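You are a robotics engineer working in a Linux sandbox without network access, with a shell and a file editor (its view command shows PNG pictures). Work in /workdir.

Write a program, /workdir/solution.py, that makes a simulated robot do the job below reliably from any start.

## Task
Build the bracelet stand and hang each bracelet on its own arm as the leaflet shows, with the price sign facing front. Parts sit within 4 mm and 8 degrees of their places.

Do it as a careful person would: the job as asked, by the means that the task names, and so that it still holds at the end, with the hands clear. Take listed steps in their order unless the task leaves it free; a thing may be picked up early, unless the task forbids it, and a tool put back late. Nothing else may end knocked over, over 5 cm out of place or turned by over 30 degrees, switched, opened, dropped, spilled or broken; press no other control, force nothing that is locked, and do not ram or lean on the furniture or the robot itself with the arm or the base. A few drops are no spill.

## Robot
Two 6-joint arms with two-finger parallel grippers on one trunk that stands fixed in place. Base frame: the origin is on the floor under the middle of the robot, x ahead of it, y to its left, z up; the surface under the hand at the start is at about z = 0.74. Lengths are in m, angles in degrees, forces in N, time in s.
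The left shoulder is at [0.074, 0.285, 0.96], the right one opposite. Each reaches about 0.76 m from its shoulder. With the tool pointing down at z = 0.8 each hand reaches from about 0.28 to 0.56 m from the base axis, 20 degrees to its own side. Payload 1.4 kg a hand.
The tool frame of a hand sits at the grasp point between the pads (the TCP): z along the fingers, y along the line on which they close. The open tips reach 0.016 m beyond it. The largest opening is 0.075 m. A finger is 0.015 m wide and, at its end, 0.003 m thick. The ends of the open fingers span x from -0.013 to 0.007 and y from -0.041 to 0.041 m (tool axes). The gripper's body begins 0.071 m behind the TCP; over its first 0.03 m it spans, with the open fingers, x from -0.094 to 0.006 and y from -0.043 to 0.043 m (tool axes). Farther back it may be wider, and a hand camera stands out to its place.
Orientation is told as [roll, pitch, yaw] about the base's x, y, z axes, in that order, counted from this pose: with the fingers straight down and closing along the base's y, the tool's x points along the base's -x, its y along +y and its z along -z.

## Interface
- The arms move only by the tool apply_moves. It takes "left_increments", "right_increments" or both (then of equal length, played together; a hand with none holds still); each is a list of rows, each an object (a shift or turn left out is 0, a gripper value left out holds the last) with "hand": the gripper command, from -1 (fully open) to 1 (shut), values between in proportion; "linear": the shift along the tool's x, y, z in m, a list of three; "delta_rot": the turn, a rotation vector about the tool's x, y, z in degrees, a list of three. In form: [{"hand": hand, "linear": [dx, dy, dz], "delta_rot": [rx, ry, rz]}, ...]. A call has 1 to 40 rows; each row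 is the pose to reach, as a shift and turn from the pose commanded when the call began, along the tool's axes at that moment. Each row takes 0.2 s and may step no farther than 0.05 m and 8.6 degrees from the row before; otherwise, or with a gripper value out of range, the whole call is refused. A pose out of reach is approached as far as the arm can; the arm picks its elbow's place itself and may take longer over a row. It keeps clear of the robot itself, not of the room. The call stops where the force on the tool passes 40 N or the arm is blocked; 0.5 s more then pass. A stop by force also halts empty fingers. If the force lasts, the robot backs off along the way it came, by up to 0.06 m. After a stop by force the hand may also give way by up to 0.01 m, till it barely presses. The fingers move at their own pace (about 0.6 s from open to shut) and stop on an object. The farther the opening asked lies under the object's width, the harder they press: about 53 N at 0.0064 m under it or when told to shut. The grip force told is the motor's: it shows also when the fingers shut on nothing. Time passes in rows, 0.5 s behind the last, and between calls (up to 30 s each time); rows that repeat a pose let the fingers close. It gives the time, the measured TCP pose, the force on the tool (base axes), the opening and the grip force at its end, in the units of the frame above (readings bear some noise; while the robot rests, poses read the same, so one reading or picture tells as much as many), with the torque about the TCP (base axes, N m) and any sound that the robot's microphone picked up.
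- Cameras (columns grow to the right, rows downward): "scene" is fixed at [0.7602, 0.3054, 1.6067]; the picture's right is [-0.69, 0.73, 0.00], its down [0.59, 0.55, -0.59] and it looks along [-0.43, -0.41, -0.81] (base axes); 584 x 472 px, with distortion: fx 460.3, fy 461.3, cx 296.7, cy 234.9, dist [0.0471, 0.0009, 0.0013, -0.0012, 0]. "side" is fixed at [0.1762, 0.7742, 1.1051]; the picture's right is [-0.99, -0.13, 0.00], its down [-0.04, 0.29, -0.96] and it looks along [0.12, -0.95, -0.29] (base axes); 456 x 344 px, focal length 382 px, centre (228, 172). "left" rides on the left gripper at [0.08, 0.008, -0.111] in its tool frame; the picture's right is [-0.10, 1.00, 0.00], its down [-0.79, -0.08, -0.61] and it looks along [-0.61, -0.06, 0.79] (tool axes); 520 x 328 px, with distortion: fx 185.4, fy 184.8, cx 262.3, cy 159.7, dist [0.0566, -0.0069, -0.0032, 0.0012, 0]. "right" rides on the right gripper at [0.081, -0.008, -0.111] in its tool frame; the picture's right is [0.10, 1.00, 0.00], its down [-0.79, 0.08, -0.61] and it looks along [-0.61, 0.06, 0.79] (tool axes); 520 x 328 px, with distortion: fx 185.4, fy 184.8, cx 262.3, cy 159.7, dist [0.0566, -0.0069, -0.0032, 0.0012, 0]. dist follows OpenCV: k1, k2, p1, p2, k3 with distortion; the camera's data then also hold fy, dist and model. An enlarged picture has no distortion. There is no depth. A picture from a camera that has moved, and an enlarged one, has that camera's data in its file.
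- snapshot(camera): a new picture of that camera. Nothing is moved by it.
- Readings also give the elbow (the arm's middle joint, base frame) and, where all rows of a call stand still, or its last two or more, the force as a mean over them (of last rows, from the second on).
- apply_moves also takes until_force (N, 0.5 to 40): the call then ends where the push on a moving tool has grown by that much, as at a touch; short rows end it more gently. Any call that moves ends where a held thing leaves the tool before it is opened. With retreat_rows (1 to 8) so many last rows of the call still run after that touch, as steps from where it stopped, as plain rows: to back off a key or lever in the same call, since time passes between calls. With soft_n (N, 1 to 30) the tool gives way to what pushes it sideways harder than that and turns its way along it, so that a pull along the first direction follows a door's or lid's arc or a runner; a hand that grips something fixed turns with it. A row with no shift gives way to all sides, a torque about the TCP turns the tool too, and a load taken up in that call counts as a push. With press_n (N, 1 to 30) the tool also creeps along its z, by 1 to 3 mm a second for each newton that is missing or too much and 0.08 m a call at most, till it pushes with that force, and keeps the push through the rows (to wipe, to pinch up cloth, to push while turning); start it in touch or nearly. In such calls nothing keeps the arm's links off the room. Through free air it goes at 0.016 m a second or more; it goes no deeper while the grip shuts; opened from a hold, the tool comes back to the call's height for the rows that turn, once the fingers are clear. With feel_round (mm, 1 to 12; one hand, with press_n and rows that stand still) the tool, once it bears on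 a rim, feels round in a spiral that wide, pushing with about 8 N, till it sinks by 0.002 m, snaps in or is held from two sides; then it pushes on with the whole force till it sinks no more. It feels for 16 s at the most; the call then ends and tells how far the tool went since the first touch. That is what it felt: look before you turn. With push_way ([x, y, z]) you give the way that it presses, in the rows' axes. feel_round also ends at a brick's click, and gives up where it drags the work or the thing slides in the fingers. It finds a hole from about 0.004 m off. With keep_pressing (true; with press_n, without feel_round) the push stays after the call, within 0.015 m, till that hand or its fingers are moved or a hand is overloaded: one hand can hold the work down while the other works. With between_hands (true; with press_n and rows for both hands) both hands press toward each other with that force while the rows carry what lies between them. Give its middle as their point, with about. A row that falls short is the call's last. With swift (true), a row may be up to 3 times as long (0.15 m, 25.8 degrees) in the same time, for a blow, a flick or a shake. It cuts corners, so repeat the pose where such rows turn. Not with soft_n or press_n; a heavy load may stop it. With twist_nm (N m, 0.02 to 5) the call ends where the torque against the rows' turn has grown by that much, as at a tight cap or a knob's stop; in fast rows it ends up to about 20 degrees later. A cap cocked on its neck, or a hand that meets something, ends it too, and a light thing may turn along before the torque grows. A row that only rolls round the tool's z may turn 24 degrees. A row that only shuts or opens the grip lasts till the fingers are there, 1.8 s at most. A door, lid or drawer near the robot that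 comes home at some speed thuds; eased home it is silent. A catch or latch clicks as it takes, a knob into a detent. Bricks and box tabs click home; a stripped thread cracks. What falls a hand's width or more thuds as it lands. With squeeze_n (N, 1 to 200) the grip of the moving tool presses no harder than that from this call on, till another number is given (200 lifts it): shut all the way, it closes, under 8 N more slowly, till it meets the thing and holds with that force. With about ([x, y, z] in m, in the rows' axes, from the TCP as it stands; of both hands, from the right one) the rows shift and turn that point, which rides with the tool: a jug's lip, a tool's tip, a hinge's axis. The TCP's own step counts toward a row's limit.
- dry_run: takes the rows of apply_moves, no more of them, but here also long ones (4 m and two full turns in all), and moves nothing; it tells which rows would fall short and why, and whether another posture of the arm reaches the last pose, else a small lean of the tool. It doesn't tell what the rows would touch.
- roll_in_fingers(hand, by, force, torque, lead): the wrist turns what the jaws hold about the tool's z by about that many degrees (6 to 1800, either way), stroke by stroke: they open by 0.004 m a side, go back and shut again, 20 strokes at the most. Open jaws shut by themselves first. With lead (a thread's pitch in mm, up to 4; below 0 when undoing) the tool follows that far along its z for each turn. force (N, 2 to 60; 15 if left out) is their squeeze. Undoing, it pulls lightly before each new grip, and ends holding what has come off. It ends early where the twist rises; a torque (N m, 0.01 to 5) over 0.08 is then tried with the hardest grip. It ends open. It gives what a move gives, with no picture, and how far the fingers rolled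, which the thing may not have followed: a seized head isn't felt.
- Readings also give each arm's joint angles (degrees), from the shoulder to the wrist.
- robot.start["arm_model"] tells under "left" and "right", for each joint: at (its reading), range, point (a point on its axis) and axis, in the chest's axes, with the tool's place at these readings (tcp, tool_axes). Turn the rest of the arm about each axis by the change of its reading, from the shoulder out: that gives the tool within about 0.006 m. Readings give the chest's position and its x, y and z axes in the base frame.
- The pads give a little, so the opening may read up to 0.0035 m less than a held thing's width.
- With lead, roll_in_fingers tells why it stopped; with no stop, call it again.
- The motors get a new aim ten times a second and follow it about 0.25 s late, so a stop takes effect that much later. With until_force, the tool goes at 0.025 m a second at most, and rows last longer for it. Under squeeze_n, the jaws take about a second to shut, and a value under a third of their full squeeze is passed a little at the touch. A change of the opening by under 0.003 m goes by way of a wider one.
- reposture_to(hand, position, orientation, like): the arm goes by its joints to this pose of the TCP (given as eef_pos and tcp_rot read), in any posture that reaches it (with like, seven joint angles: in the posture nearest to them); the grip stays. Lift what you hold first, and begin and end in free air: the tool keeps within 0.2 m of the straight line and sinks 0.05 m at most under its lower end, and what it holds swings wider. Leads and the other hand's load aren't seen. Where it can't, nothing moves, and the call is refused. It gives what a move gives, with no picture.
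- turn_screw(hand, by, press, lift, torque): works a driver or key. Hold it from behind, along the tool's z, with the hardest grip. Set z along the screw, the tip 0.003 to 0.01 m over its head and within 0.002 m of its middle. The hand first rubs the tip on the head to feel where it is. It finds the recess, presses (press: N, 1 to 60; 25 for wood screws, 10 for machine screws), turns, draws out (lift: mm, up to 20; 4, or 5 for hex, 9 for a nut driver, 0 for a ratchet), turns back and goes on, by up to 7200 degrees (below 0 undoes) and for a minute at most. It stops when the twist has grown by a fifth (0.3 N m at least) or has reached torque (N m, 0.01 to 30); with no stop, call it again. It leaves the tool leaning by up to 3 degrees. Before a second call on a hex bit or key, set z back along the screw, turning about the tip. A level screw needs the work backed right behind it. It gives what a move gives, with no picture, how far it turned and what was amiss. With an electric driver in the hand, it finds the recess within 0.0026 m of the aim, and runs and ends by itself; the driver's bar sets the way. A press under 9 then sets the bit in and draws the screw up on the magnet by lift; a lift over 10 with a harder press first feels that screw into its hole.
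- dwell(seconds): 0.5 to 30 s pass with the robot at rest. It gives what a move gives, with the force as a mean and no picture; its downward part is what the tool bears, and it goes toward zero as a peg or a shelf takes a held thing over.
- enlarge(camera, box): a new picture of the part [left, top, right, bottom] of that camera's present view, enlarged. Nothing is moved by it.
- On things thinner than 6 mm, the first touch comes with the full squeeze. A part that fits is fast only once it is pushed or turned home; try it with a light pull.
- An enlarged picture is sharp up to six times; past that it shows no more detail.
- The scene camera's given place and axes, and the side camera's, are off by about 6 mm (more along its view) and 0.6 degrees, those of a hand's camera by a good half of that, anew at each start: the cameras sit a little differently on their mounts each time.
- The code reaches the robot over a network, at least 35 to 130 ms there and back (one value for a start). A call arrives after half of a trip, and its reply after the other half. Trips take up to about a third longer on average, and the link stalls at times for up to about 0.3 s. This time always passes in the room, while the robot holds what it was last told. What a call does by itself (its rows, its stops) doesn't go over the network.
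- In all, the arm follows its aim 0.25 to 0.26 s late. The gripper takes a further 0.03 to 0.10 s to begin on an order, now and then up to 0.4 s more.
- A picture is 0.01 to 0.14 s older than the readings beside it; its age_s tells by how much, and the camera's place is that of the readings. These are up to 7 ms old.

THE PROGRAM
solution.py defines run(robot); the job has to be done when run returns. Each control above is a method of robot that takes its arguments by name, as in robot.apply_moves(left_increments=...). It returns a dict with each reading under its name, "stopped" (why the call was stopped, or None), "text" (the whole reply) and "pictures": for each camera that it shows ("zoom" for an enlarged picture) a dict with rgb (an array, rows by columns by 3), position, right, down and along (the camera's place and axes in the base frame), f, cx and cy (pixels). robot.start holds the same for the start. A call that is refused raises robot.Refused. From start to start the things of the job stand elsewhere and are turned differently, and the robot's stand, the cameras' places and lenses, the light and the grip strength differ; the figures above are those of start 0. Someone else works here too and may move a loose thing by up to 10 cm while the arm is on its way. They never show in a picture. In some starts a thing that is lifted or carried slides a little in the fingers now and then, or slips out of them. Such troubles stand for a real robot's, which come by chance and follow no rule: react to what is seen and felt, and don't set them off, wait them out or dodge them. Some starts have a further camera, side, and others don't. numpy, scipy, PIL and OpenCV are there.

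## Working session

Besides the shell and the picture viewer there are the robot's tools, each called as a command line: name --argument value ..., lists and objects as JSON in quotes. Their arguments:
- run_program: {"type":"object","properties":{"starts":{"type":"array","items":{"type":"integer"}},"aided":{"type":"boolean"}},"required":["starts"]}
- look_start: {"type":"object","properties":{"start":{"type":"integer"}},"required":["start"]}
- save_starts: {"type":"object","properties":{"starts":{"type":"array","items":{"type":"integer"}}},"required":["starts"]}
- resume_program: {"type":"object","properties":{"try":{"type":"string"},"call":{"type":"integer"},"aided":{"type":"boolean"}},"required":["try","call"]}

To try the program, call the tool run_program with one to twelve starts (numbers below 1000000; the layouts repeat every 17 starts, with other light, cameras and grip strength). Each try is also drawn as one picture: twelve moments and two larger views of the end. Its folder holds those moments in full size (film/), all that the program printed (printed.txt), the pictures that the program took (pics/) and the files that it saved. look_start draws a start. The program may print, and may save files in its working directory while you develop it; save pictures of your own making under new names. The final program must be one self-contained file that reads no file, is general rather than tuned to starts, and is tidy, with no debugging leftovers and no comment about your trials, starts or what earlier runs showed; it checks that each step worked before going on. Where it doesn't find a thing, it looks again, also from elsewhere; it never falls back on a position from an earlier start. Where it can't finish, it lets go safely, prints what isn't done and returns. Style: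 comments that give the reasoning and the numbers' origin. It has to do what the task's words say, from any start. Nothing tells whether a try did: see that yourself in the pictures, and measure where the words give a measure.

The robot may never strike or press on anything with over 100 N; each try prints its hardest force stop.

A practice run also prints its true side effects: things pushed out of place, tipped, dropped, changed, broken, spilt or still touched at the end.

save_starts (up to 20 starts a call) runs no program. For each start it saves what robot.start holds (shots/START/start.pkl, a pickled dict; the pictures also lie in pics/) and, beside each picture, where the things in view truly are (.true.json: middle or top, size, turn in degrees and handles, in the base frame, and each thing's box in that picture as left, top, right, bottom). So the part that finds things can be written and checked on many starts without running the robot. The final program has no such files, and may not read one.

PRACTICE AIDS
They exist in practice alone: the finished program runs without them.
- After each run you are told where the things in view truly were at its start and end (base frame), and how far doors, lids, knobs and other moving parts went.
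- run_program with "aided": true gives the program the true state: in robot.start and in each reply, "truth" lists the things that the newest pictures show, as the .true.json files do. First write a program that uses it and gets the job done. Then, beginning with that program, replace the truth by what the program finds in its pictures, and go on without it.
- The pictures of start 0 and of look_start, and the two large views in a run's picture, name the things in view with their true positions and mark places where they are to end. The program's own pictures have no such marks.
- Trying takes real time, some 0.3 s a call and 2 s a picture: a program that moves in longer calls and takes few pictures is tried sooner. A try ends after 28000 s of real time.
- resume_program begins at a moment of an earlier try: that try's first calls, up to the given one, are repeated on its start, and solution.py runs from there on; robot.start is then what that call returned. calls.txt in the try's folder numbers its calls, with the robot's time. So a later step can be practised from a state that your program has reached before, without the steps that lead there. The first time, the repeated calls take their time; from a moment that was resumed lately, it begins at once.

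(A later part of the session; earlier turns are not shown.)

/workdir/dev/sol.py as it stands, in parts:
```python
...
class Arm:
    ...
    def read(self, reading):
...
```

```bash
cd /workdir; sed -n 1,334p src/b_shapes.py
```

```text
# --------------------------------------------------------------------------------------------- shapes

class Solid:
    """A convex piece of a thing. For collisions it counts as its box, or as a drum about an axis."""

    def __init__(self, corners, paint=None, axis=None):
        self.corners = V = np.asarray(corners, float)
        self.paint, self.axis, self.pieces = paint, axis, [V]
        self.middle, self.half = (V.max(0) + V.min(0)) / 2, (V.max(0) - V.min(0)) / 2
        hull = ConvexHull(V)
        normals = hull.equations[:, :3]
        edges = np.array([(face[k - 1], face[k - 2], f, g) for f, face in enumerate(hull.simplices)
                          for k, g in enumerate(hull.neighbors[f]) if g > f and normals[f] @ normals[g] < 1 - 1e-7])
        self.edges = np.stack([V[edges[:, 0]], V[edges[:, 1]], np.tile(V.mean(0), (len(edges), 1))], 1)
        self.normals = normals[edges[:, 2:]]
        self.crease = self.normals.prod(1).sum(1) < 0.5
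        self.planes = np.unique(hull.equations.round(7), axis=0)

    def keep_edges(self, keep):
        self.edges, self.normals, self.crease = self.edges[keep], self.normals[keep], self.crease[keep]

    def interior(self):
        """Random points well inside."""
        points = RANDOM.dirichlet(np.full(len(self.corners), 1.5 / len(self.corners)), 600) @ self.corners
        depth = -(points @ self.planes[:, :3].T + self.planes[:, 3]).max(1)
        return points[depth > min(0.0045, depth.max() / 2)]

    def outline(self, eye):
        """The edges that show from the eye: the silhouette and the sharp creases."""
        facing = ((eye - self.edges[:, :1]) * self.normals).sum(2) > 0
        return self.edges[(facing[:, 0] != facing[:, 1]) | (self.crease & facing[:, 0])]

    def hides(self, points, eye, grow):
        depth = points @ self.planes[:, :3].T + self.planes[:, 3] - grow
        slope = (eye - points) @ self.planes[:, :3].T
        cross = -depth / np.where(slope == 0, 1e-12, slope)
        return np.where(slope < 0, cross, 0).max(1) < np.where(slope >= 0, cross, 1).min(1)

    def distance(self, points):
        d = abs(points - self.middle)
        if self.axis is None:
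            d -= self.half
        else:
            a = self.axis
            d = np.stack([np.hypot(d[:, a - 1], d[:, a - 2]) - self.half[a - 1], d[:, a] - self.half[a]], 1)
        return norm(np.maximum(d, 0), axis=1) + np.minimum(d.max(1), 0)


def behind_balls(points, eye, centres, radii):
    """Whether a ball lies between each point and the eye."""
    rays, centres = points - eye, centres - eye
    lengths = norm(rays, axis=1, keepdims=True)
    along = (rays / lengths) @ centres.T
    chord = radii ** 2 - (centres ** 2).sum(1) + along ** 2
    return ((chord > 0) & (along > 0) & (along - np.sqrt(abs(chord)) < lengths)).any(1)


class Beads:
    """A bracelet: a ring of beads about the y axis."""
    COUNT, CIRCLE, BEAD = 17, 0.0332, 0.0058

    def __init__(self, paint, margin=0.0):
        self.paint, self.margin = paint, margin
        self.centres = (ry(np.arange(self.COUNT) * 360 / self.COUNT) @ at(z=self.CIRCLE))[:, :3, 3]
        self.corners = np.vstack([self.centres * (1 + self.BEAD / self.CIRCLE) + [0, s * self.BEAD, 0] for s in (-1, 1)])
        self.pieces = self.centres[:, None] + self.BEAD * np.vstack([np.eye(3), -np.eye(3)])

    def interior(self):
        return self.centres

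    def outline(self, eye):
        u = np.cross(eye - self.centres, [0.3, 0.5, 0.8])
        v = np.cross(eye - self.centres, u)
        a = np.linspace(0, 2 * np.pi, 25)[:, None, None]
        rim = self.centres + self.BEAD * (np.cos(a) * u / norm(u, axis=1)[:, None]
                                          + np.sin(a) * v / norm(v, axis=1)[:, None])
        edges = np.stack([rim[:-1], rim[1:], 0 * rim[1:] + self.centres], 2).reshape(-1, 3, 3)
        # One bead hardly shows against another.
        return edges[~self.hides(2 * edges[:, 0] - eye, eye, -0.0002)]

    def hides(self, points, eye, grow):
        return behind_balls(points, eye, self.centres, self.BEAD + grow)

    def distance(self, points):
        return np.hypot(np.hypot(points[:, 0], points[:, 2]) - self.CIRCLE, points[:, 1]) - self.BEAD - self.margin


def rectangle(width, depth, z, x=0.0, y=0.0):
    return [(x + i * width / 2, y + j * depth / 2, z) for i, j in ((1, 1), (-1, 1), (-1, -1), (1, -1))]


def circle(radius, z, x=0.0, y=0.0):
    a = np.arange(28) * 2 * np.pi / 28
    return list(zip(x + 1.004 * radius * np.cos(a), y + 1.004 * radius * np.sin(a), z + 0 * a))


def box(width, depth, bottom, top, paint=None, x=0.0, y=0.0):
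    return Solid(rectangle(width, depth, bottom, x, y) + rectangle(width, depth, top, x, y), paint)


def lathed(profile, paint, axis=2):
    return Solid(np.roll(sum((circle(r, z) for r, z in profile), []), axis - 2, 1), paint, axis)


class Shape:
    """What a kind of thing looks like, how it may lie and, for a part, how it can be held.

    marks: outlines of holes, counter-clockwise seen from outside.
    rests: its poses on a level surface, the one in which it is laid out first.
    turns: the turns that leave it the same.
    balls: (x, y, z, radius) that fill it, to keep it clear of things while it is carried.
    draw: a function that draws random grasps as families of (hand poses, width, costs).
    weight: in N, as the arm's sag tells it.
    """

    def __init__(self, solids, marks=(), rests=(EYE,), turns=(EYE,), balls=(), draw=None, weight=0.1):
        self.solids, self.rests, self.turns, self.weight = solids, np.array(rests), np.array(turns), weight
        self.marks, self.balls, self.draw = [np.array(m) for m in marks], np.array(balls), draw
        self.corners = np.vstack([s.corners for s in solids])
        self.middle = (self.corners.max(0) + self.corners.min(0)) / 2
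        self.radius = norm(self.corners - self.middle, axis=1).max()

    def outline(self, eye):
        """Rows of (start, end, a point inside) for the edges that may show from the eye."""
        edges = [s.outline(eye) for s in self.solids]
        edges += [np.stack([m, np.roll(m, 1, 0), 0 * m + m.mean(0)], 1) for m in self.marks
                  if np.cross(m[1] - m[0], m[2] - m[1]) @ (eye - m[0]) > 0]
        return np.vstack(edges)

    def hides(self, points, eye, grow=-2e-4):
        """Whether the shape, grown by so much, lies between each point and the eye."""
        hidden = np.zeros(len(points), bool)
        near = np.flatnonzero(behind_balls(points, eye, self.middle[None], self.radius + abs(grow)))
        for solid in self.solids if len(near) else ():
            hidden[near] |= solid.hides(points[near], eye, grow)
        return hidden

    def distance(self, points):
        return np.min([s.distance(points.reshape(-1, 3)) for s in self.solids], 0).reshape(points.shape[:-1])

    @cached_property
    def spots(self):
        """Some twenty points (paint, place) spread through the shape."""
        spots = [(s.paint, p) for s in self.solids for p in s.interior()]
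        places, chosen = np.array([p for _, p in spots]), [0]
        while len(chosen) < 20:
            chosen.append(cdist(places, places[chosen]).min(1).argmax())
        return [spots[i] for i in chosen]

    def grasps(self, count):
        """Random grasps (hand poses in the part's frame, widths, costs) that keep the part off the palm."""
        families = self.draw(count)
        poses = np.vstack([f[0] for f in families])
        widths, costs = (np.concatenate([f[k] * np.ones(len(f[0])) for f in families]) for k in (1, 2))
        palm = np.array(ARM_BALLS[6])
        free = (self.distance(apply(poses, palm[:, :3])) - palm[:, 3]).min(1) > 0.006
        return poses[free], widths[free], costs[free]


TIP = 0.016


def pinch(T, depth=0.009):
    """Grasps that close along the y of T on its origin, the tips reaching depth past it along -z."""
    return T @ DOWN @ at(0.001, 0, depth - TIP)


def around(step):
    return np.arange(-180.0, 180, step)


# All sizes below were measured by fitting the shapes to enlarged pictures.
TENON, BASE_TOP, BAR_HALF = 0.018, 0.026, 0.0165


def post_shape(length):
    def tenon(end, inward):
        return Solid(rectangle(0.011, 0.011, end) + rectangle(0.014, 0.014, end + inward * 0.0015)
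                     + rectangle(0.014, 0.014, end + inward * TENON), "wood")

    def draw(n):
        spot = at(z=uniform(0.029, length - 0.029, n))
        return [(pinch(spot @ rz(choice(around(90), n)) @ ry(uniform(-180, 180, n)), 0.011), 0.024, 0.0)]

    return Shape([box(0.0236, 0.0236, TENON, length - TENON, "wood"), tenon(0, 1), tenon(length, -1)],
                 rests=[EYE, at(-length / 2, 0, 0.012) @ ry(90)],
                 turns=chain([EYE, at(z=length) @ rx(180)], rz(around(90))), draw=draw, weight=5.6 * (length - 0.023),
                 balls=[(0, 0, z, 0.015) for z in np.linspace(0.012, length - 0.012, int(length / 0.015))])


def bar_shape():
    def draw(n):
        # The block's flat sides set the bar straight in the hand and take a push best; the farther out on
        # an arm, the more easily the bar pivots between the pads.
        m = n // 4
        on_block = pinch(at(z=0.002) @ rz(choice([0, 180], m)) @ ry(uniform(-50, 50, m) + choice([0, 0, 180], m)))
        x, depth = uniform(0.026, 0.075, n) * choice([-1, 1], n), uniform(0.003, 0.01, n)
        on_arm = pinch(at(x) @ rx(uniform(-1, 1, n) * choice([60, 180], n)) @ rz(choice([0, 180], n))
                       @ ry(uniform(-70, 70, n)), depth)
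        # The finger's plate must not reach over the block, which stands out from the linen.
        corners = apply(inv(on_arm) @ at(np.sign(x) * 0.014), [(0, y, z) for y in (-0.0165, 0.0165)
                                                                 for z in (-0.0165, 0.0165)])
        ok = ~((corners[..., 0] < 0.009) & (corners[..., 2] < 0.018)
               & (corners[..., 0] > corners[..., 2] - 0.023)).any(1)
        return [(on_block, 0.033, 0.0), (on_arm[ok], 0.031, (0.4 + 15 * abs(x) + 0.003 / depth)[ok])]

    arms = [lathed([(0.0155, s * 0.014), (0.0155, s * 0.083), (0.0146, s * 0.0851), (0.0125, s * 0.086)], "linen", 0)
            for s in (-1, 1)]
    return Shape([box(0.028, 0.033, -BAR_HALF, BAR_HALF, "wood")] + arms,
                 rests=[at(z=BAR_HALF)], turns=rz([0, 180]), draw=draw, weight=0.7,
                 balls=[(x, 0, 0, 0.018) for x in np.linspace(-0.074, 0.074, 11)] + [(0, 0, 0, 0.023)])


def cone_shape():
    def draw(n):
        # The collar gives the pads a line to bear on, the taper hardly more than a point.
        def at_height(z):
            return pinch(at(z=z) @ rz(uniform(-180, 180, n // 2)) @ ry(uniform(-140, 140, n // 2)))
        z = uniform(0.038, 0.06, n // 2)
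        return [(at_height(0.0245), 0.028, 0.0), (at_height(z), 0.035 - 0.33 * z, 30 * z)]

    return Shape([lathed([(0.014, 0.012), (0.014, 0.024)], "wood"),
                  lathed([(0.0125, 0.024), (0.0047, 0.0705), (0.0035, 0.0717)], "linen"),
                  lathed([(0.004, 0), (0.005, 0.001), (0.005, 0.012)], "wood")],
                 rests=[EYE, at(-0.03, 0, 0.0185) @ ry(101)], turns=rz(around(12)), draw=draw,
                 balls=[(0, 0, z, r) for z, r in ((0.005, 0.006), (0.019, 0.015), (0.036, 0.012), (0.05, 0.009),
                                                   (0.064, 0.008))])


def sign_shape():
    def draw(n):
        # Held by its faces only, since a card buckles when squeezed edge to edge. Its play in the rack
        # and the soft wrist let it be taken somewhat askew, which gains reach.
        x, askew = uniform(-0.027, 0.027, n), uniform(-12, 12, n) * choice([0, 0, 1], n)
        spot = at(x, 0, uniform(0.025, 0.041, n)) @ rx(askew)
        return [(pinch(spot @ rz(choice([0, 180], n)) @ ry(uniform(-180, 180, n))), 0.003,
                 25 * abs(x) + abs(askew) / 3)]

    return Shape([box(0.07, 0.003, 0, 0.05, "linen")], draw=draw,
                 rests=[EYE, at(0, -0.025, 0.0015) @ rx(-90), at(0, 0.025, 0.0015) @ rx(90)],
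                 balls=[(x, 0, z, 0.007) for x in np.linspace(-0.03, 0.03, 6) for z in np.linspace(0.005, 0.045, 4)])


def bracelet_shape(colour):
    beads = Beads(colour)
    steps = around(360 / Beads.COUNT)

    def draw(n):
        # Two neighbouring beads are pinched. The more nearly that is along the ring's axis, the more of the
        # hole is left to the bar; a ring that lies flat is pinched across, and only just past the beads' middle.
        between = ry(choice(steps, n) + 180 / Beads.COUNT) @ at(z=Beads.CIRCLE)
        lean, roll = uniform(-55, 55, n), uniform(-1, 1, n) * choice([0, 40, 60, 110], n)
        poses = pinch(between @ rx(roll) @ rz(choice([0, 180], n)) @ ry(lean), np.where(abs(roll) < 60, 0.007, 0.004))
        fingers = [apply(poses @ at(y=s * Beads.BEAD), FINGER_BALLS[:, :3] * [1, s, 1]).reshape(-1, 3) for s in (1, -1)]
        ok = np.min([beads.distance(f).reshape(n, -1) - FINGER_BALLS[:, 3] for f in fingers], (0, 2)) > -0.0025
        return [(poses[ok], 0.011, ((lean / 50) ** 2 + (roll / 50) ** 2)[ok])]

    return Shape([beads], rests=[at(z=0.046), at(z=Beads.BEAD) @ rx(90)], turns=chain(rz([0, 180]), ry(steps)),
                 balls=np.c_[beads.centres, np.full(Beads.COUNT, 0.006)], draw=draw, weight=0.35)


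# The stand's frame has its front toward -y, so +x is the right in the leaflet's pictures.
POSTS = {"short post": (0.0895, -0.046), "medium post": (0.1445, 0.029), "tall post": (0.1995, 0.104)}
CONE_HOLE, SIGN_SLOT, SIGN_DEPTH = (0.055, -0.109), (-0.045, -0.109), 0.01
# The rack's holes, as the poses of what stands in them.
RACK_SEATS = {"cone": [at(0.065, -0.068, 0.012)], "sign": [at(-0.04, -0.068, 0.024 - SIGN_DEPTH)],
              **{post: at([-0.07, 0, 0.07], 0, 0.024 - TENON) for post in POSTS}}
# Where the leaflet hangs each bracelet, in the order of its steps 5 and 6: post and place along the bar.
BRACELETS = {"pink": ("tall post", 0.052), "blue": ("tall post", -0.052),
             "black": ("medium post", 0.052), "green": ("medium post", -0.052),
             "orange": ("short post", 0.052), "red": ("short post", -0.052)}

FINGERTIP = Solid([(x, y, 0.0155) for x in (0.0059, -0.0051) for y in (0, 0.003)]
                  + [(0.0049, 0, -0.0165), (-0.0321, 0, -0.0165), (0.0049, 0.0095, -0.0165)])
FINGERTIP.crease[:] = False

# Where the base meets the table its edges are lost in shadow, so they are not matched.
SLAB = box(0.2, 0.26, 0, BASE_TOP, "wood")
SLAB.keep_edges(SLAB.edges[:, :2, 2].max(1) > 0)

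SHAPES = {name: post_shape(length) for name, (length, _) in POSTS.items()}
SHAPES.update({colour: bracelet_shape(colour) for colour in BRACELETS})
SHAPES.update(
    bar=bar_shape(), cone=cone_shape(), sign=sign_shape(),
    base=Shape([SLAB],
               [rectangle(0.0146, 0.0146, BASE_TOP, 0, y) for _, y in POSTS.values()]
               + [circle(0.0054, BASE_TOP, *CONE_HOLE), rectangle(0.0712, 0.0042, BASE_TOP, *SIGN_SLOT)]),
    rack=Shape([box(0.22, 0.117, 0, 0.024, "dark", y=-0.033)],
               [rectangle(0.015, 0.015, 0.024), circle(0.0055, 0.024, 0.065, -0.068)]),
    # The part of a holder that one bracelet stands in.
    slot=Shape([box(0.072, 0.05, 0, 0.006, "tray")]
               + [box(0.072, 0.0037, 0.006, 0.029, "tray", y=y) for y in (-0.0085, 0.0085)]),
    halo=Shape([Beads(None, 0.005)]),
    carton=Shape([box(0.1, 0.175, 0, 0.09, "tray")]),
    # The leaflet is an A3 sheet that leans back from its lower edge.
    leaflet=Shape([Solid(apply(ry(-60), rectangle(0.297, 0.42, 0, 0.152) + rectangle(0.297, 0.42, -0.002, 0.152)),
                         "linen")]),
    fingertip=Shape([FINGERTIP]),
    # A finger and the palm, in the tool's frame, with the finger's pad at y = 0.
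    finger=Shape([FINGERTIP,
                  Solid([(x, y, z) for z, back, thick in ((-0.016, -0.034, 0.012), (-0.055, -0.1, 0.03))
                         for x in (0.007, back) for y in (0, thick)]),
                  box(0.051, 0.075, -0.072, -0.057, x=-0.02, y=-0.003)]),
    palm=Shape([box(0.1, 0.086, -0.087, -0.068, x=-0.044), box(0.06, 0.06, -0.2, -0.087, x=-0.044)]),
    # The robot's own crossbar and mast.
    trunk=Shape([box(0.234, 0.9, 0.805, 0.868, x=0.042), box(0.07, 0.07, 0.868, 1.8, x=-0.047)]
                + [box(0.08, 0.08, 0.868, 0.93, x=0.06, y=y) for y in (-0.3, 0.3)]))


def clearance(points, radii, obstacles, floor=TABLE, far=0.03):
    """Least gap, up to far, between each set of balls and the floor or any (shape, pose) obstacle."""
    room = np.minimum(points[..., 2] - floor - radii, far)
    low, high = points.min((0, 1)), points.max((0, 1))
    for shape, T in obstacles:
        middle = T[:3, :3] @ shape.middle + T[:3, 3]
        if norm(middle - np.clip(middle, low, high)) > shape.radius + 0.05 + far:
            continue
        offset = points - middle
        near = np.einsum("ijk,ijk->ij", offset, offset) < (shape.radius + far + radii) ** 2
        if near.any():
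            gaps = shape.distance(apply(inv(T), points[near])) - np.broadcast_to(radii, near.shape)[near]
            room[near] = np.minimum(room[near], gaps)
    return room.min(1)


def arm_room(points, obstacles, floor=TABLE):
    """Least gap that the balls of an arm keep from the obstacles, and its hand from its own upper arm."""
    elbow = points[:, 4:5]
    down = (points[:, :1] - elbow) / norm(points[:, :1] - elbow, axis=2, keepdims=True)
    offset = points[:, HAND] - elbow
    offset -= np.clip((offset * down).sum(2, keepdims=True), 0, UPPER_ARM) * down
    return np.minimum(clearance(points, RADII, obstacles, floor), (norm(offset, axis=2) - RADII[HAND]).min(1) - RADII[0])
```

```bash
cd /workdir; grep -v '^  slide\|wiggled\|nudge\|^  >>.*dry_run\|pushed' runs/038_start102/log.txt | cut -c1-150 | awk 'NR>25' | head -230
```

```text
plug c49 t128 cpu19 right cost 0.0 at [ 70.    1.1 126.3] tall post
  >> 50 apply_moves ['heard: thud', 'stopped in row 21 (right hand): the held thing left the tool; the commanded pose is now the measured one']
  TRUTH 50 bracelet price sign [-4.  1.  0.  0.]
  TRUTH 50 ring cone [-120.  -92.  -25.  -16.]
Trying again: right arm: stopped in row 21 (right hand): the held thing left the tool; the commanded pose is now the measured one
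RECOVER 50 right arm: stopped in row 21 (right hand): the held thing left the tool; the commanded pose is now the measured one
checkpoint 50 t 133.1
  TRUTH 51 ring cone [-50.  90.   0. -88.]
   seek tall post 0.64 [ 310.  -423.5  752. ] False
   seek sign 0.61 [ 291.5 -376.8  740. ] False
   seek cone 0.62 [ 621.6 -545.3  740. ] False
go_and_see c84 t210 cpu29 right tall post
  p5 c86 right f191  +2/4
   seek tall post 0.43 [ 223.9 -498.   777. ] False
go_and_see c86 t224 cpu34 right tall post
  p6 c88 right f191  +1/5
   seek tall post 0.76 [ 325.4 -429.4  779.2] False
go_and_see c88 t233 cpu38 right sign
  p7 c90 right f191  +4/6
   seek sign 0.67 [ 296.  -379.6  740. ] False
go_and_see c90 t242 cpu43 right sign
  p8 c92 right f191  +4/4
   seek sign 0.71 [ 297.2 -379.5  740. ] False
go_and_see c92 t253 cpu47 right sign
  p9 c94 right f191  +2/5
   seek sign 0.72 [ 297.4 -379.9  740. ] False
go_and_see c94 t263 cpu51 right sign
  p10 c96 right f191  +5/5
   seek sign 0.74 [ 297.4 -380.   740. ] False
go_and_see c96 t272 cpu56 right cone
  p11 c98 right f191  +1/1
   seek cone 0.49 [ 351.4 -273.3  758.5] False
go_and_see c98 t284 cpu62 right cone
  p12 c100 right f191  +4/4
   seek cone 0.45 [ 351.  -275.4  758.5] False
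go_and_see c100 t295 cpu68 right cone
  p13 c102 right f191  +4/6
   seek cone 0.50 [ 351.3 -274.9  758.5] False
go_and_see c102 t309 cpu73 right cone
  p14 c104 right f191  +4/5
   seek cone 0.32 [ 351.3 -275.2  758.5] False
checkpoint 104 t 319.3
pick c104 t319 cpu78 right cost 1.0 at [147.9   0.   84. ] tall post
  p15 c107 right f191 tall post True 0.99/0.90/117 moved 19.9/1.6 +2/6
  p16 c109 right f282 tall post True 0.99/0.94/151 moved 1.9/3.6 +1/4
  p17 c111 right f257 tall post True 0.99/0.98/153 moved 0.5/0.4 +1/4
  TRUTH 113 ring cone [ 3.  0.  0. 11.]
  p18 c115 right f231 tall post True 0.99/0.99/125 moved 4.5/1.2 +1/4
plug c115 t348 cpu79 right cost 0.1 at [137.7  -1.6  92.5] tall post
  >> 116 apply_moves ['stopped in row 17 (right hand): the held thing left the tool; the commanded pose is now the measured one']
Trying again: right arm: stopped in row 17 (right hand): the held thing left the tool; the commanded pose is now the measured one
RECOVER 116 right arm: stopped in row 17 (right hand): the held thing left the tool; the commanded pose is now the measured one
checkpoint 116 t 352.7
   seek tall post 0.57 [ 639.8 -538.4  740. ] False
   seek cone 0.68 [545.9 107.6 740. ] False
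go_and_see c142 t423 cpu89 right tall post
  p19 c144 right f191  +1/1
   seek tall post 0.53 [ 642.6 -674.   740. ] False
go_and_see c144 t438 cpu94 right tall post
  p20 c146 right f191  
   seek tall post 0.51 [ 638.9 -681.1  740. ] False
go_and_see c146 t451 cpu99 right tall post
  p21 c148 right f191  +1/1
   seek tall post 0.51 [ 640.1 -681.9  740. ] False
go_and_see c149 t476 cpu105 left tall post
  p22 c151 left f191  +3/3
   seek tall post 0.48 [ 640.  -681.9  740. ] False
go_and_see c151 t483 cpu111 left cone
  p23 c153 left f191  
   seek cone 0.64 [546.1 107.7 740. ] False
go_and_see c154 t508 cpu116 right cone
  p24 c156 right f191  +3/5
   seek cone 0.61 [546.1 107.9 740. ] False
go_and_see c156 t513 cpu121 right cone
  p25 c158 right f191  +1/2
   seek cone 0.63 [546.1 107.9 740. ] False
go_and_see c159 t536 cpu127 left cone
  p26 c161 left f191  +1/1
   seek cone 0.67 [546.2 108.  740. ] False
checkpoint 161 t 543.4
pick c161 t543 cpu130 right cost 1.8 at [165.    0.   42.7] tall post
  p27 c164 right f191 tall post False 0.00/0.00/0 moved 0.0/0.0 
  p28 c165 right f355 tall post False 0.00/0.00/0 moved 0.0/0.0 
go_and_see c165 t560 cpu131 left tall post
Trying again: the tall post is not in its place
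RECOVER 165 the tall post is not in its place
checkpoint 165 t 560.4
   seek tall post 0.55 [ 640.2 -682.   740. ] True
go_and_see c193 t634 cpu137 right tall post
  p29 c195 right f191  
   seek tall post 0.59 [ 641.4 -682.   740. ] True
checkpoint 195 t 646.0
pick c195 t646 cpu140 right cost 2.1 at [149.   0.  41.] tall post
  p30 c197 right f191 tall post False 0.00/0.00/0 moved 0.0/0.0 
  p31 c198 right f337 tall post False 0.00/0.00/0 moved 0.0/0.0 
go_and_see c198 t654 cpu141 left tall post
Trying again: the tall post is not in its place
RECOVER 198 the tall post is not in its place
checkpoint 198 t 654.2
   seek tall post 0.69 [ 197.1 -531.2  752. ] False
go_and_see c229 t733 cpu147 right tall post
  p32 c231 right f191  
   seek tall post 0.49 [224.6  79.6 740. ] False
go_and_see c232 t753 cpu152 left tall post
  p33 c234 left f191  +3/3
   seek tall post 0.97 [ 164.2 -660.5  752. ] False
checkpoint 234 t 759.8
pick c234 t760 cpu156 right cost 4.9 at [-86.3   0.  -45.4] tall post
  p34 c237 right f191 tall post True 0.98/0.95/115 moved 4.3/0.4 
  TRUTH 238 tall post [-17. -56.   0.   0.]
  p35 c239 right f204 tall post False 0.00/0.00/0 moved 1.5/0.4 +1/1
  p36 c240 scene f1874 tall post False 0.00/0.00/0 moved 2.1/0.1 +1/1
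go_and_see c240 t780 cpu157 left tall post
  p37 c243 left f191  +1/2
  p38 c244 left f582 tall post False 0.00/0.00/0 moved 0.0/0.0 +0/1
Trying again: the tall post is not in its place
RECOVER 246 the tall post is not in its place
checkpoint 246 t 804.5
   seek tall post 0.95 [ 145.6 -712.6  752. ] False
   seek cone 0.61 [546.2 107.9 740. ] True
checkpoint 276 t 878.9
pick c276 t879 cpu165 right cost 5.6 at [-87.    0.  -42.7] tall post
  p39 c278 right f191 tall post True 0.99/0.97/103 moved 3.7/0.4 
  p40 c280 right f211 tall post True 0.98/0.94/143 moved 1.2/0.1 
  p41 c282 right f191 tall post True 0.98/0.96/128 moved 0.6/0.1 
  p42 c286 right f191 tall post True 1.00/1.00/93 moved 2.8/0.5 
plug c286 t905 cpu165 right cost 0.4 at [-86.    0.1 -43.3] tall post
  p43 c289 right f191 tall post True 1.00/1.00/94 moved 3.2/0.9 
  p44 c290 right f191 base True 0.99/0.98/200 moved 1.8/0.3; tall post True 1.00/1.00/96 moved 0.6/0.1 
  p45 c292 right f1079 tall post True 0.98/0.96/258 moved 1.1/0.5; base True 0.98/0.80/246 moved 2.6/0.3 
  p46 c293 scene f2570 tall post True 0.99/0.96/125 moved 5.1/0.7; base True 1.00/1.00/245 moved 1.6/0.2 
  p47 c294 right f1068 tall post True 0.98/0.96/226 moved 1.5/0.1; base True 0.94/0.75/67 moved 1.4/0.3 
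   doubt 0.35
   offset [-3.  11.7 30.4]
  p48 c301 right f1021 tall post True 0.98/0.96/258 moved 0.7/0.2; base True 0.98/0.78/388 moved 0.8/0.2 
  p49 c302 scene f2568 tall post True 0.99/0.96/189 moved 0.6/0.1; base True 1.00/1.00/249 moved 0.6/0.1 
   doubt 0.26
   offset [-1.2  9.5 30.5]
   lowered [ 0.1  0.8 14.2]
  p50 c308 right f692 tall post True 0.94/0.85/134 moved 0.3/0.2; base True 1.00/1.00/274 moved 0.7/0.2 
  p51 c309 scene f2568 tall post True 0.98/0.88/124 moved 1.1/0.3; base True 1.00/1.00/235 moved 0.7/0.1 
   doubt 0.35
   offset [-0.2  1.1  0.6]
  p52 c312 right f208 tall post True 1.00/1.00/125 moved 0.6/0.7 +1/1
DONE tall post 36 [-0.   0.1 -0.1 -0.2 -0.6  0.1]
checkpoint 312 t 950.6
pick c312 t951 cpu166 right cost 0.6 at [42.   0.  99.2] medium post
  p53 c314 right f191 medium post True 1.00/1.00/75 moved 1.5/0.2 +3/3
  p54 c316 right f285 medium post True 0.99/0.96/141 moved 0.9/0.1 +3/3
  p55 c318 right f260 medium post True 0.99/0.95/143 moved 0.2/0.1 +3/3
   along 0.87 -1.5
  p56 c323 right f235 medium post True 0.99/0.95/137 moved 0.9/0.7 +2/2
plug c323 t972 cpu167 right cost 0.5 at [42.8  0.4 98.6] medium post
  p57 c326 right f234 medium post True 0.99/0.95/134 moved 0.5/0.1 
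  p58 c327 right f191 base True 0.96/0.87/150 moved 3.3/0.5; medium post True 0.95/0.80/109 moved 0.1/0.1 +1/1
  p59 c329 right f796 medium post True 0.99/0.98/124 moved 0.6/0.4; base True 0.97/0.93/64 moved 0.9/0.2 +1/1
go_and_see c329 t987 cpu167 left medium post base
  p60 c331 left f191  +3/3
  p61 c332 left f830 medium post True 1.00/1.00/145 moved 0.7/0.4; base True 1.00/1.00/205 moved 1.0/0.3 +1/1
   doubt 0.30
   offset [-10.8   7.5  34.4]
  p62 c334 right f802 medium post True 0.99/0.97/138 moved 0.4/0.1; base True 0.92/0.87/64 moved 0.8/0.1 +1/1
   doubt 0.26
   offset [-7.1  6.3 29.6]
   lowered [-0.9  0.3 17.7]
  p63 c344 right f805 medium post True 1.00/1.00/121 moved 0.2/0.3; base None 0.00/0.00/0 moved 0.1/0.0 +1/1
  p64 c345 left f810 medium post True 0.98/0.96/175 moved 1.0/0.5; base True 1.00/1.00/139 moved 0.8/0.2 +1/1
go_and_see c345 t1033 cpu168 left medium post base
  p65 c347 left f191  +3/3
  p66 c348 left f708 medium post True 0.98/0.93/382 moved 1.3/0.6; base None 0.00/0.00/0 moved 0.7/0.1 +1/1
   doubt 0.54
   offset [-0.7  0.3  0.6]
  p67 c351 right f282 medium post True 0.99/0.97/142 moved 1.3/0.4 +2/2
DONE medium post 39 [-0.1  0.1  0.5  0.   0.   0.1]
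checkpoint 351 t 1045.8
pick c351 t1046 cpu168 right cost 1.6 at [20.4  0.  60.3] short post
  p68 c355 right f191 short post True 0.96/0.90/53 moved 0.7/0.1 
  p69 c357 right f349 short post True 0.99/0.95/149 moved 2.0/0.5 
  p70 c359 right f316 short post True 0.99/0.94/150 moved 0.6/0.1 
  p71 c363 right f290 short post True 0.98/0.96/136 moved 1.0/0.7 
plug c363 t1079 cpu169 right cost 1.0 at [20.5 -0.6 60.5] short post
  p72 c366 right f292 short post True 0.98/0.95/137 moved 0.7/0.3 +1/1
  p73 c367 right f191 base True 0.91/0.71/138 moved 0.2/0.1; short post True 0.97/0.91/88 moved 0.1/0.2 +1/1
  p74 c369 right f767 short post True 0.99/0.96/123 moved 1.1/0.3; base True 0.98/0.95/118 moved 2.4/0.2 +1/1
go_and_see c369 t1099 cpu169 left short post base
  p75 c371 left f191  +2/3
  p76 c372 left f993 short post True 0.99/0.96/153 moved 0.8/0.6; base False 0.00/0.00/0 moved 0.6/0.2 +0/1
go_and_see c372 t1108 cpu170 left short post base
  p77 c374 left f191  +3/3
  p78 c375 left f804 short post True 0.98/0.95/199 moved 0.5/0.5; base True 1.00/1.00/76 moved 0.1/0.1 +1/1
   doubt 0.26
   offset [-7.5  7.8 31.8]
  p79 c379 right f761 short post True 0.99/0.96/125 moved 0.2/0.2; base True 0.92/0.71/128 moved 0.6/0.3 +1/1
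   doubt 0.28
   offset [-10.2   6.7  30.6]
   lowered [-1.1  0.6 17.2]
  p80 c401 right f776 short post True 0.89/0.80/132 moved 0.5/0.2; base True 1.00/1.00/45 moved 0.9/0.1 +1/1
  p81 c402 left f816 short post True 1.00/1.00/87 moved 1.5/0.4; base True 1.00/1.00/19 moved 0.4/0.0 +1/1
go_and_see c402 t1174 cpu171 left short post base
  p82 c404 left f191  +2/3
  p83 c405 left f988 short post True 0.99/0.97/231 moved 1.9/0.9; base None 0.00/0.00/0 moved 1.4/0.7 +1/1
   doubt 0.89
   offset [-0.8  1.   1.1]
  p84 c409 right f340 short post True 0.97/0.94/121 moved 1.2/0.7 +1/2
DONE short post 58 [ 0.   0.1  0.   0.2 -0.7  0.3]
   hardship 40
   hardship [array([-0., -0.,  0.]), array([0., 0., 0.]), array([0., 0., 0.])] [40, np.float64(3.813312987245508), 40]
drag c409 t1185 cpu191 medium post
  p85 c412 left f191 medium post True 0.99/0.96/112 moved 4.4/0.6 +3/3
  p86 c414 left f262 medium post True 0.98/0.94/126 moved 9.0/0.9 +2/3
  p87 c416 left f245 medium post True 0.99/0.97/127 moved 1.7/0.2 +3/3
  TRUTH 419 stand base [16.  4.  0. -3.]
  TRUTH 419 short post [16.  6.  0. -3.]
  TRUTH 419 medium post [19.  3.  1. -4.]
  TRUTH 419 tall post [15. -2.  0. -3.]
  TRUTH 421 stand base [7. 0. 0. 0.]
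  TRUTH 421 short post [7. 0. 0. 0.]
  TRUTH 421 medium post [6. 0. 0. 1.]
  TRUTH 421 tall post [6. 1. 0. 1.]
  TRUTH 422 stand base [6. 0. 0. 0.]
  TRUTH 422 short post [6. 0. 0. 0.]
  TRUTH 422 medium post [5. 1. 0. 1.]
  TRUTH 422 tall post [7. 1. 0. 0.]
  TRUTH 423 stand base [5. 0. 0. 1.]
  TRUTH 423 short post [5. 0. 0. 1.]
  TRUTH 423 medium post [5. 0. 0. 1.]
  TRUTH 423 tall post [5. 1. 0. 1.]
  p88 c426 left f191 base True 0.99/0.98/256 moved 3.4/1.2; medium post True 1.00/1.00/92 moved 3.6/1.3 +2/2
checkpoint 426 t 1256.6
pick c426 t1257 cpu193 right cost 2.5 at [43.1 -0.  34.1] bar
```

View /workdir/runs/038_start102/film.png

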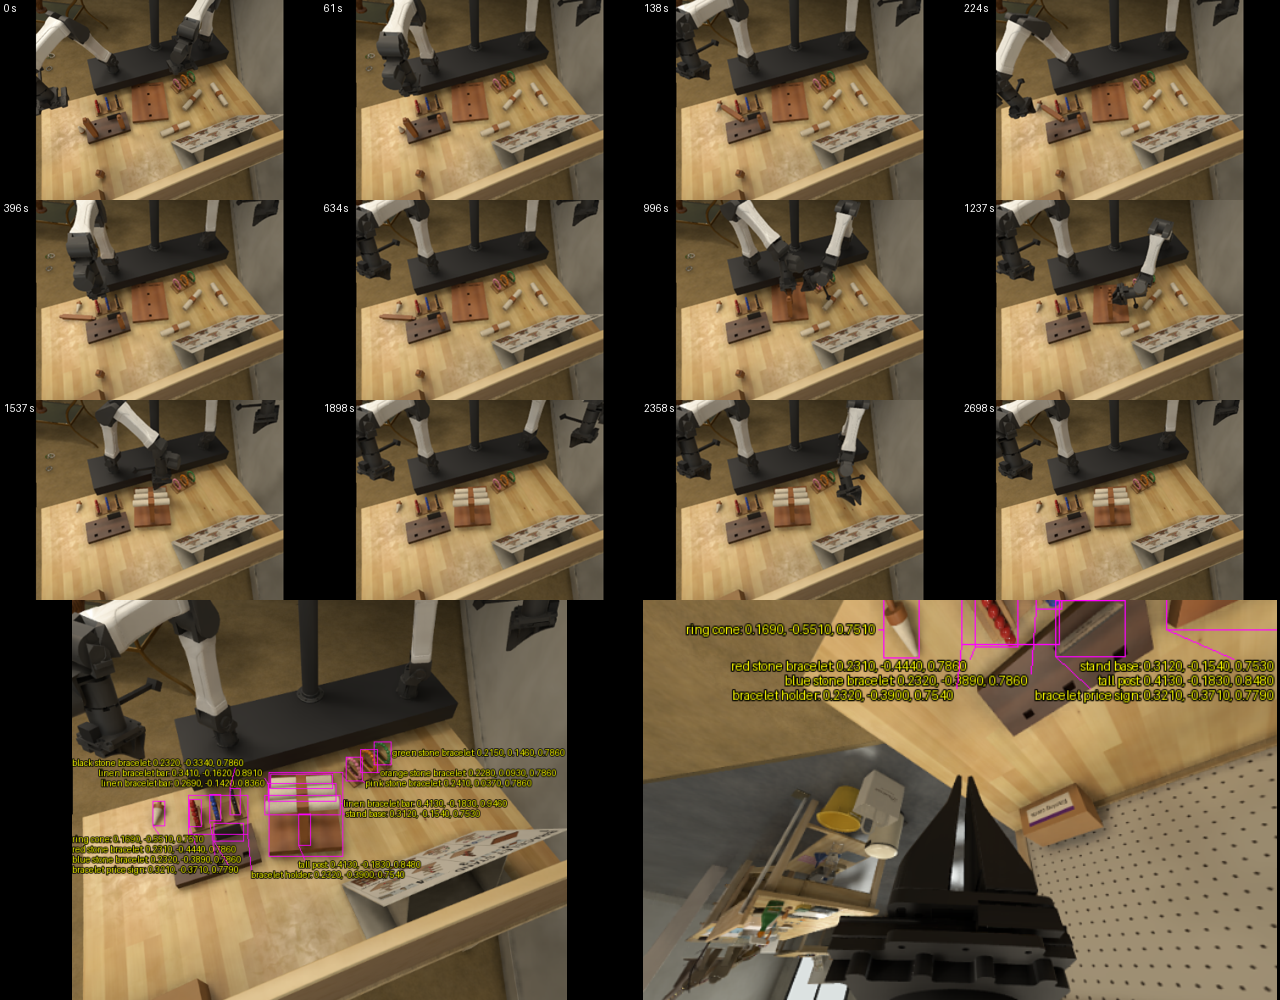

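```bash
cd /workdir; grep -v '^  slide\|wiggled\|nudge\|^  >>.*dry_run\|pushed\|^  p[0-9]\|go_and_see\|offset\|doubt' runs/038_start102/log.txt | cut -c1-150 | awk '/drag c409/{f=1} f' | tail -n +18 | head -90; cat dev/harness.py
```

```text
checkpoint 426 t 1256.6
pick c426 t1257 cpu193 right cost 2.5 at [43.1 -0.  34.1] bar
plug c438 t1289 cpu193 right cost 0.2 at [44.7  0.6 33.4] bar
   lowered [ 0.7 -0.9 11.8]
DONE bar 38 [ 0.   0.   0.   0.1 -0.3  0. ]
checkpoint 464 t 1340.3
pick c464 t1340 cpu194 left cost 3.4 at [-52.4  -0.   25.2] bar
plug c476 t1371 cpu195 left cost 0.3 at [-53.8  -0.4  25. ] bar
   lowered [-1.2 -0.2 10.2]
  TRUTH 490 medium post [-3. -1.  0. -1.]
DONE bar 33 [ 0.  -0.  -0.2  0.4 -0.  -0.3]
checkpoint 497 t 1409.9
pick c497 t1410 cpu197 right cost 2.5 at [26.7 -0.  10.6] bar
plug c510 t1447 cpu197 right cost 0.3 at [23.3 -0.4  9.4] bar
   lowered [ 1.8 -1.1 13.4]
DONE bar 36 [ 0.2  0.2 -1.1  0.2  0.3 -0.6]
checkpoint 533 t 1497.8
Trying again: the cone has no grasp that brings it to its place
RECOVER 533 the cone has no grasp that brings it to its place
checkpoint 533 t 1497.8
   seek cone 0.58 [ 633.4 -555.1  740. ] False
   seek cone 0.57 [257.8  64.3 740. ] False
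   seek cone 0.54 [201.7 110.1 740. ] False
   seek cone 0.58 [534.5  56.8 740. ] False
   seek cone 0.47 [534.9  55.9 740. ] False
checkpoint 573 t 1656.8
pick c573 t1657 cpu281 right cost 4.8 at [50.4  0.  37.5] cone
Trying again: the cone is not in its place
RECOVER 583 the cone is not in its place
checkpoint 583 t 1699.4
   seek cone 0.66 [ 631.  -551.1  740. ] False
   seek cone 0.64 [260.4  61.5 740. ] False
   seek cone 0.49 [ 629.7 -540.5  740. ] False
   seek cone 0.48 [ 630.5 -540.2  740. ] False
   seek cone 0.38 [ 366.1 -265.2  758.5] False
checkpoint 624 t 1827.7
pick c624 t1828 cpu363 right cost 14.8 at [-39.2   0.   10.7] cone
Trying again: the cone is not in its place
RECOVER 633 the cone is not in its place
checkpoint 633 t 1887.0
   seek cone 0.66 [544.3  76.6 740. ] False
   seek cone 0.56 [547.   75.7 740. ] False
   seek cone 0.56 [547.2  75.6 740. ] False
   seek cone 0.56 [547.2  75.5 740. ] False
   seek cone 0.61 [547.2  75.5 740. ] False
checkpoint 676 t 2019.8
Trying again: the cone has no grasp that brings it to its place
RECOVER 676 the cone has no grasp that brings it to its place
checkpoint 676 t 2019.8
   seek cone 0.53 [ 621.6 -547.9  740. ] False
   seek cone 0.57 [209.4  57.1 740. ] False
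   seek cone 0.57 [208.3  57.5 740. ] False
   seek cone 0.49 [ 619.6 -548.4  740. ] False
   seek cone 0.48 [ 619.  -549.1  740. ] False
checkpoint 718 t 2182.1
pick c718 t2182 cpu474 right cost 3.1 at [46.9 -0.  35.4] cone
Trying again: the cone is not in its place
RECOVER 722 the cone is not in its place
checkpoint 722 t 2196.2
   seek cone 0.67 [538.6  90.5 740.1] False
   seek cone 0.62 [539.4  91.1 740.1] False
   seek cone 0.62 [539.2  91.5 740.1] False
   seek cone 0.69 [543.3 149.3 740. ] False
   seek cone 0.66 [542.5 138.5 740. ] False
checkpoint 762 t 2324.7
pick c762 t2325 cpu547 left cost 8.9 at [44.9  0.  32.4] cone
Trying again: the cone is not in its place
RECOVER 772 the cone is not in its place
checkpoint 772 t 2382.3
   seek cone 0.66 [209.7  54.9 740. ] False
   seek cone 0.53 [ 619.6 -532.3  740. ] False
   seek cone 0.65 [ 634.7 -548.6  740. ] False
   seek cone 0.59 [ 634.8 -549.   740. ] False
   seek cone 0.58 [ 634.7 -549.2  740. ] False
checkpoint 811 t 2513.4
Trying again: the cone has no grasp that brings it to its place
RECOVER 811 the cone has no grasp that brings it to its place
checkpoint 811 t 2513.4
   seek cone 0.60 [ 623.8 -552.3  740. ] False
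   seek cone 0.49 [ 627.2 -553.   740. ] False
   seek cone 0.62 [208.3  56.3 740. ] False
   seek cone 0.56 [207.3  56.7 740. ] False
   seek cone 0.56 [ 629.1 -555.8  740. ] False
checkpoint 844 t 2659.5
Trying again: the cone has no grasp that brings it to its place
Not in place: cone, sign, pink bracelet, blue bracelet, black bracelet, green bracelet, orange bracelet, red bracelet
truth: BAD cone [366.  81. -39.] 0 BAD sign [251.1 177.5  -2. ] 15 pin 345/29! blu 354/15! bla 180/15! gre 308/29! ora 288/29! red 358/15!
[c50 p4 right arm: stopped in row 21 (right hand): the held thing left the tool; the commanded pose is now the measured one] [c116 p18 right arm: stop


# ======================================================================= development only
import os, pickle, time, json, io, zlib
np.set_printoptions(precision=1, suppress=True, linewidth=200)
DEV = dict(calls=0, pics=0, log=[], t=0, draw=True)
MM = np.array([1e3] * 3 + [57.3] * 3)
def sig(world, a, b): return np.sqrt(abs(np.diag(world.doubt(a, b)))) * MM
def overlay(view, bodies, z=1):
    W = view.world; im = cv2.resize(view.rgb, None, fx=z, fy=z, interpolation=cv2.INTER_CUBIC); C = inv(view.pose)
    for b, col in zip(bodies, [(0, 255, 255), (255, 255, 0)] * 20):
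        P, u, n = view.trace(b.shape, C @ b.pose, [(o.shape, C @ o.pose, -2e-4) for o in W.bodies if o is not b], b.kind != 'fingertip')
        for x, y in (u + .5) * z - .5: cv2.circle(im, (int(round(x * 16)), int(round(y * 16))), 10, col, -1, cv2.LINE_AA, 4)
    return im
_fit = fit
def fit(view, bodies, extras=(), shifted=True):
    before = [inv(view.pose) @ b.pose for b in bodies]
    state = io.BytesIO(); Saver(state).dump((view, bodies, extras, shifted))
    v = _fit(view, bodies, extras, shifted); DEV['pics'] += 1
    os.makedirs('dbg', exist_ok=True)
    if False in v.values(): open(f"dbg/{DEV['pics']:03d}.pk", 'wb').write(zlib.compress(state.getvalue(), 1))
    print(f"  p{DEV['pics']} c{DEV['calls']} {view.name} f{view.f:.0f}", '; '.join(f"{b.kind} {v[b]} %.2f/%.2f/%d" % view.matched.get(b, (0, 0, 0)) + " moved %.1f/%.1f" % tuple(np.array(gap(T, inv(view.pose) @ b.pose)) * [1e3, 1]) for b, T in zip(bodies, before)), '+%d/%d' % (sum(b in view.matched for b in extras), len(extras)) if extras else '')
    os.makedirs('dbg', exist_ok=True); im = overlay(view, [*bodies, *extras]); cv2.putText(im, f"p{DEV['pics']} {view.name}", (4, 14), 0, .5, (255, 255, 255), 1)
    cv2.imwrite(f"dbg/{DEV['pics']:03d}.jpg", im[..., ::-1], [1, 90])
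    return v
_call = World.call
def call(self, control, **a):
    r = _call(self, control, **a); DEV['calls'] += 1; DEV['reply'] = r; DEV['t'] = r.get('t', DEV['t'])
    extra = [l for l in r['text'].split('\n') if not l.startswith(('t:', 'left_', 'right_', 'chest', 'left joints', 'right joints'))]
    if extra and control != 'enlarge': print('  >>', DEV['calls'], control, extra)
    return r
World.call = call
def traced(name):
    f = globals()[name]
    def g(*a, **k):
        print(f"{name} c{DEV['calls']} t{DEV['t']:.0f} cpu{time.process_time():.0f}", *[x.kind if isinstance(x, Body) else x.name if isinstance(x, Hand) else '%s cost %.1f at %s' % (x.hand.name, x.cost, inv(x.grasp)[:3, 3] * 1e3) for x in a if isinstance(x, (Body, Hand, Hold))])
        return f(*a, **k)
    globals()[name] = g
for n in 'pick take_over plug hang go_and_see set_down drag'.split(): traced(n)
_slide = Hand.slide
def slide(self, *poses, **k):
    _slide(self, *poses, **k)
    P = self.held.local if self.held else EYE
    print(f"  slide c{DEV['calls']} miss", ((self.pose @ P)[:3, 3] - (poses[-1] @ P)[:3, 3]) * 1e3, '%.1f deg' % gap(self.pose, poses[-1])[1], 'Fz %.0f' % self.wrench[2], 'w %.1f' % (self.opening * 1e3), 'kg %.2f' % self.friction.trim[12] if self.held else '')
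Hand.slide = slide
class Saver(pickle.Pickler):
    def persistent_id(self, o):
        if isinstance(o, Shape): return next(k for k, s in SHAPES.items() if s is o)
        if o is DEV.get('robot') and o is not None: return 'ROBOT'
        if isinstance(o, type) and o.__module__ == Hand.__module__: return 'class:' + o.__name__
class Loader(pickle.Unpickler):
    def persistent_load(self, k): return DEV['robot'] if k == 'ROBOT' else globals()[k[6:]] if k.startswith('class:') else SHAPES[k]
def checkpoint(job, *more):
    with open(f"ck{DEV['calls']}.pkl", 'wb') as f: Saver(f).dump((job, more, DEV['calls'], DEV['pics']))
    print('checkpoint', DEV['calls'], 't', DEV['t'])
def restore(path):
    job, more, DEV['calls'], DEV['pics'] = Loader(open(path, 'rb')).load()
    return (job, *more)
import sys
class Tee:
    """keeps the long log in a file, so that the tool's reply stays short"""
    def __init__(self): self.f = open('log.txt', 'w', buffering=1)
    def write(self, s): self.f.write(s)
    def flush(self): pass
def say(*a): print(*a); print(*a, file=sys.__stdout__)
_call3 = World.call
def call3(self, control, **a):
    r = _call3(self, control, **a); T = r.get('truth')
    if T:
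        T = T['things'] if isinstance(T, dict) else T; last = DEV.setdefault('last', {}); held = [h.held.kind.split()[0] for h in self.arms if h.held]
        for t in T:
            n = t['name']
            if ' bar' in n or 'holder' in n: continue
            now = np.r_[np.array(t['centre']) * 1e3, t['yaw']]; d = now - last.get(n, now); d[3] = (d[3] + 90) % 180 - 90
            if any(k in n for k in held): last.pop(n, None); continue
            if n not in last or norm(d[:3]) > 2.5 or abs(d[3]) > 2.5 and 'cone' not in n:
                if n in last: print('  TRUTH', DEV['calls'], n, d)
                last[n] = now
    return r
World.call = call3
```

```bash
cd /workdir; python - <<'E'
import glob,re,collections
n=0; per=collections.Counter(); runs=collections.Counter()
for f in sorted(glob.glob('runs/0*_start*/log.txt')):
    L=open(f).read().split('\n'); done=sum(l.startswith('DONE') for l in L)
    if done<3: continue
    n+=1; cur=None; ev=[]
    for l in L:
        m=re.match(r'(pick|plug|hang|take_over|set_down) c(\d+).*\] (.*)$',l)
        if m: cur=(m[1],m[3])
        if l.startswith('Trying again') and ('left the tool' in l or 'slipped out' in l): ev.append(cur)
    if ev: print(f[5:-8],done,ev); runs[len(ev)]+=1
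    for e in ev: per[e[1] if 'post' not in e[1] else 'post']+=1
print(n,runs,per)
E
```

```text
027_start17 6 [('plug', 'cone')]
031_start34 14 [('pick', 'bar')]
031_start41 6 [('pick', 'bar'), ('plug', 'cone')]
033_start40 14 [('plug', 'bar')]
034_start53 14 [('plug', 'bar')]
034_start56 14 [('plug', 'bar')]
036_start82 3 [('hang', 'pink')]
036_start84 3 [('hang', 'blue')]
038_start102 6 [('plug', 'tall post'), ('plug', 'tall post')]
038_start105 5 [('plug', 'bar')]
038_start108 14 [('plug', 'bar')]
038_start109 14 [('plug', 'bar')]
70 Counter({1: 10, 2: 2}) Counter({'bar': 8, 'cone': 2, 'post': 2, 'pink': 1, 'blue': 1})
```

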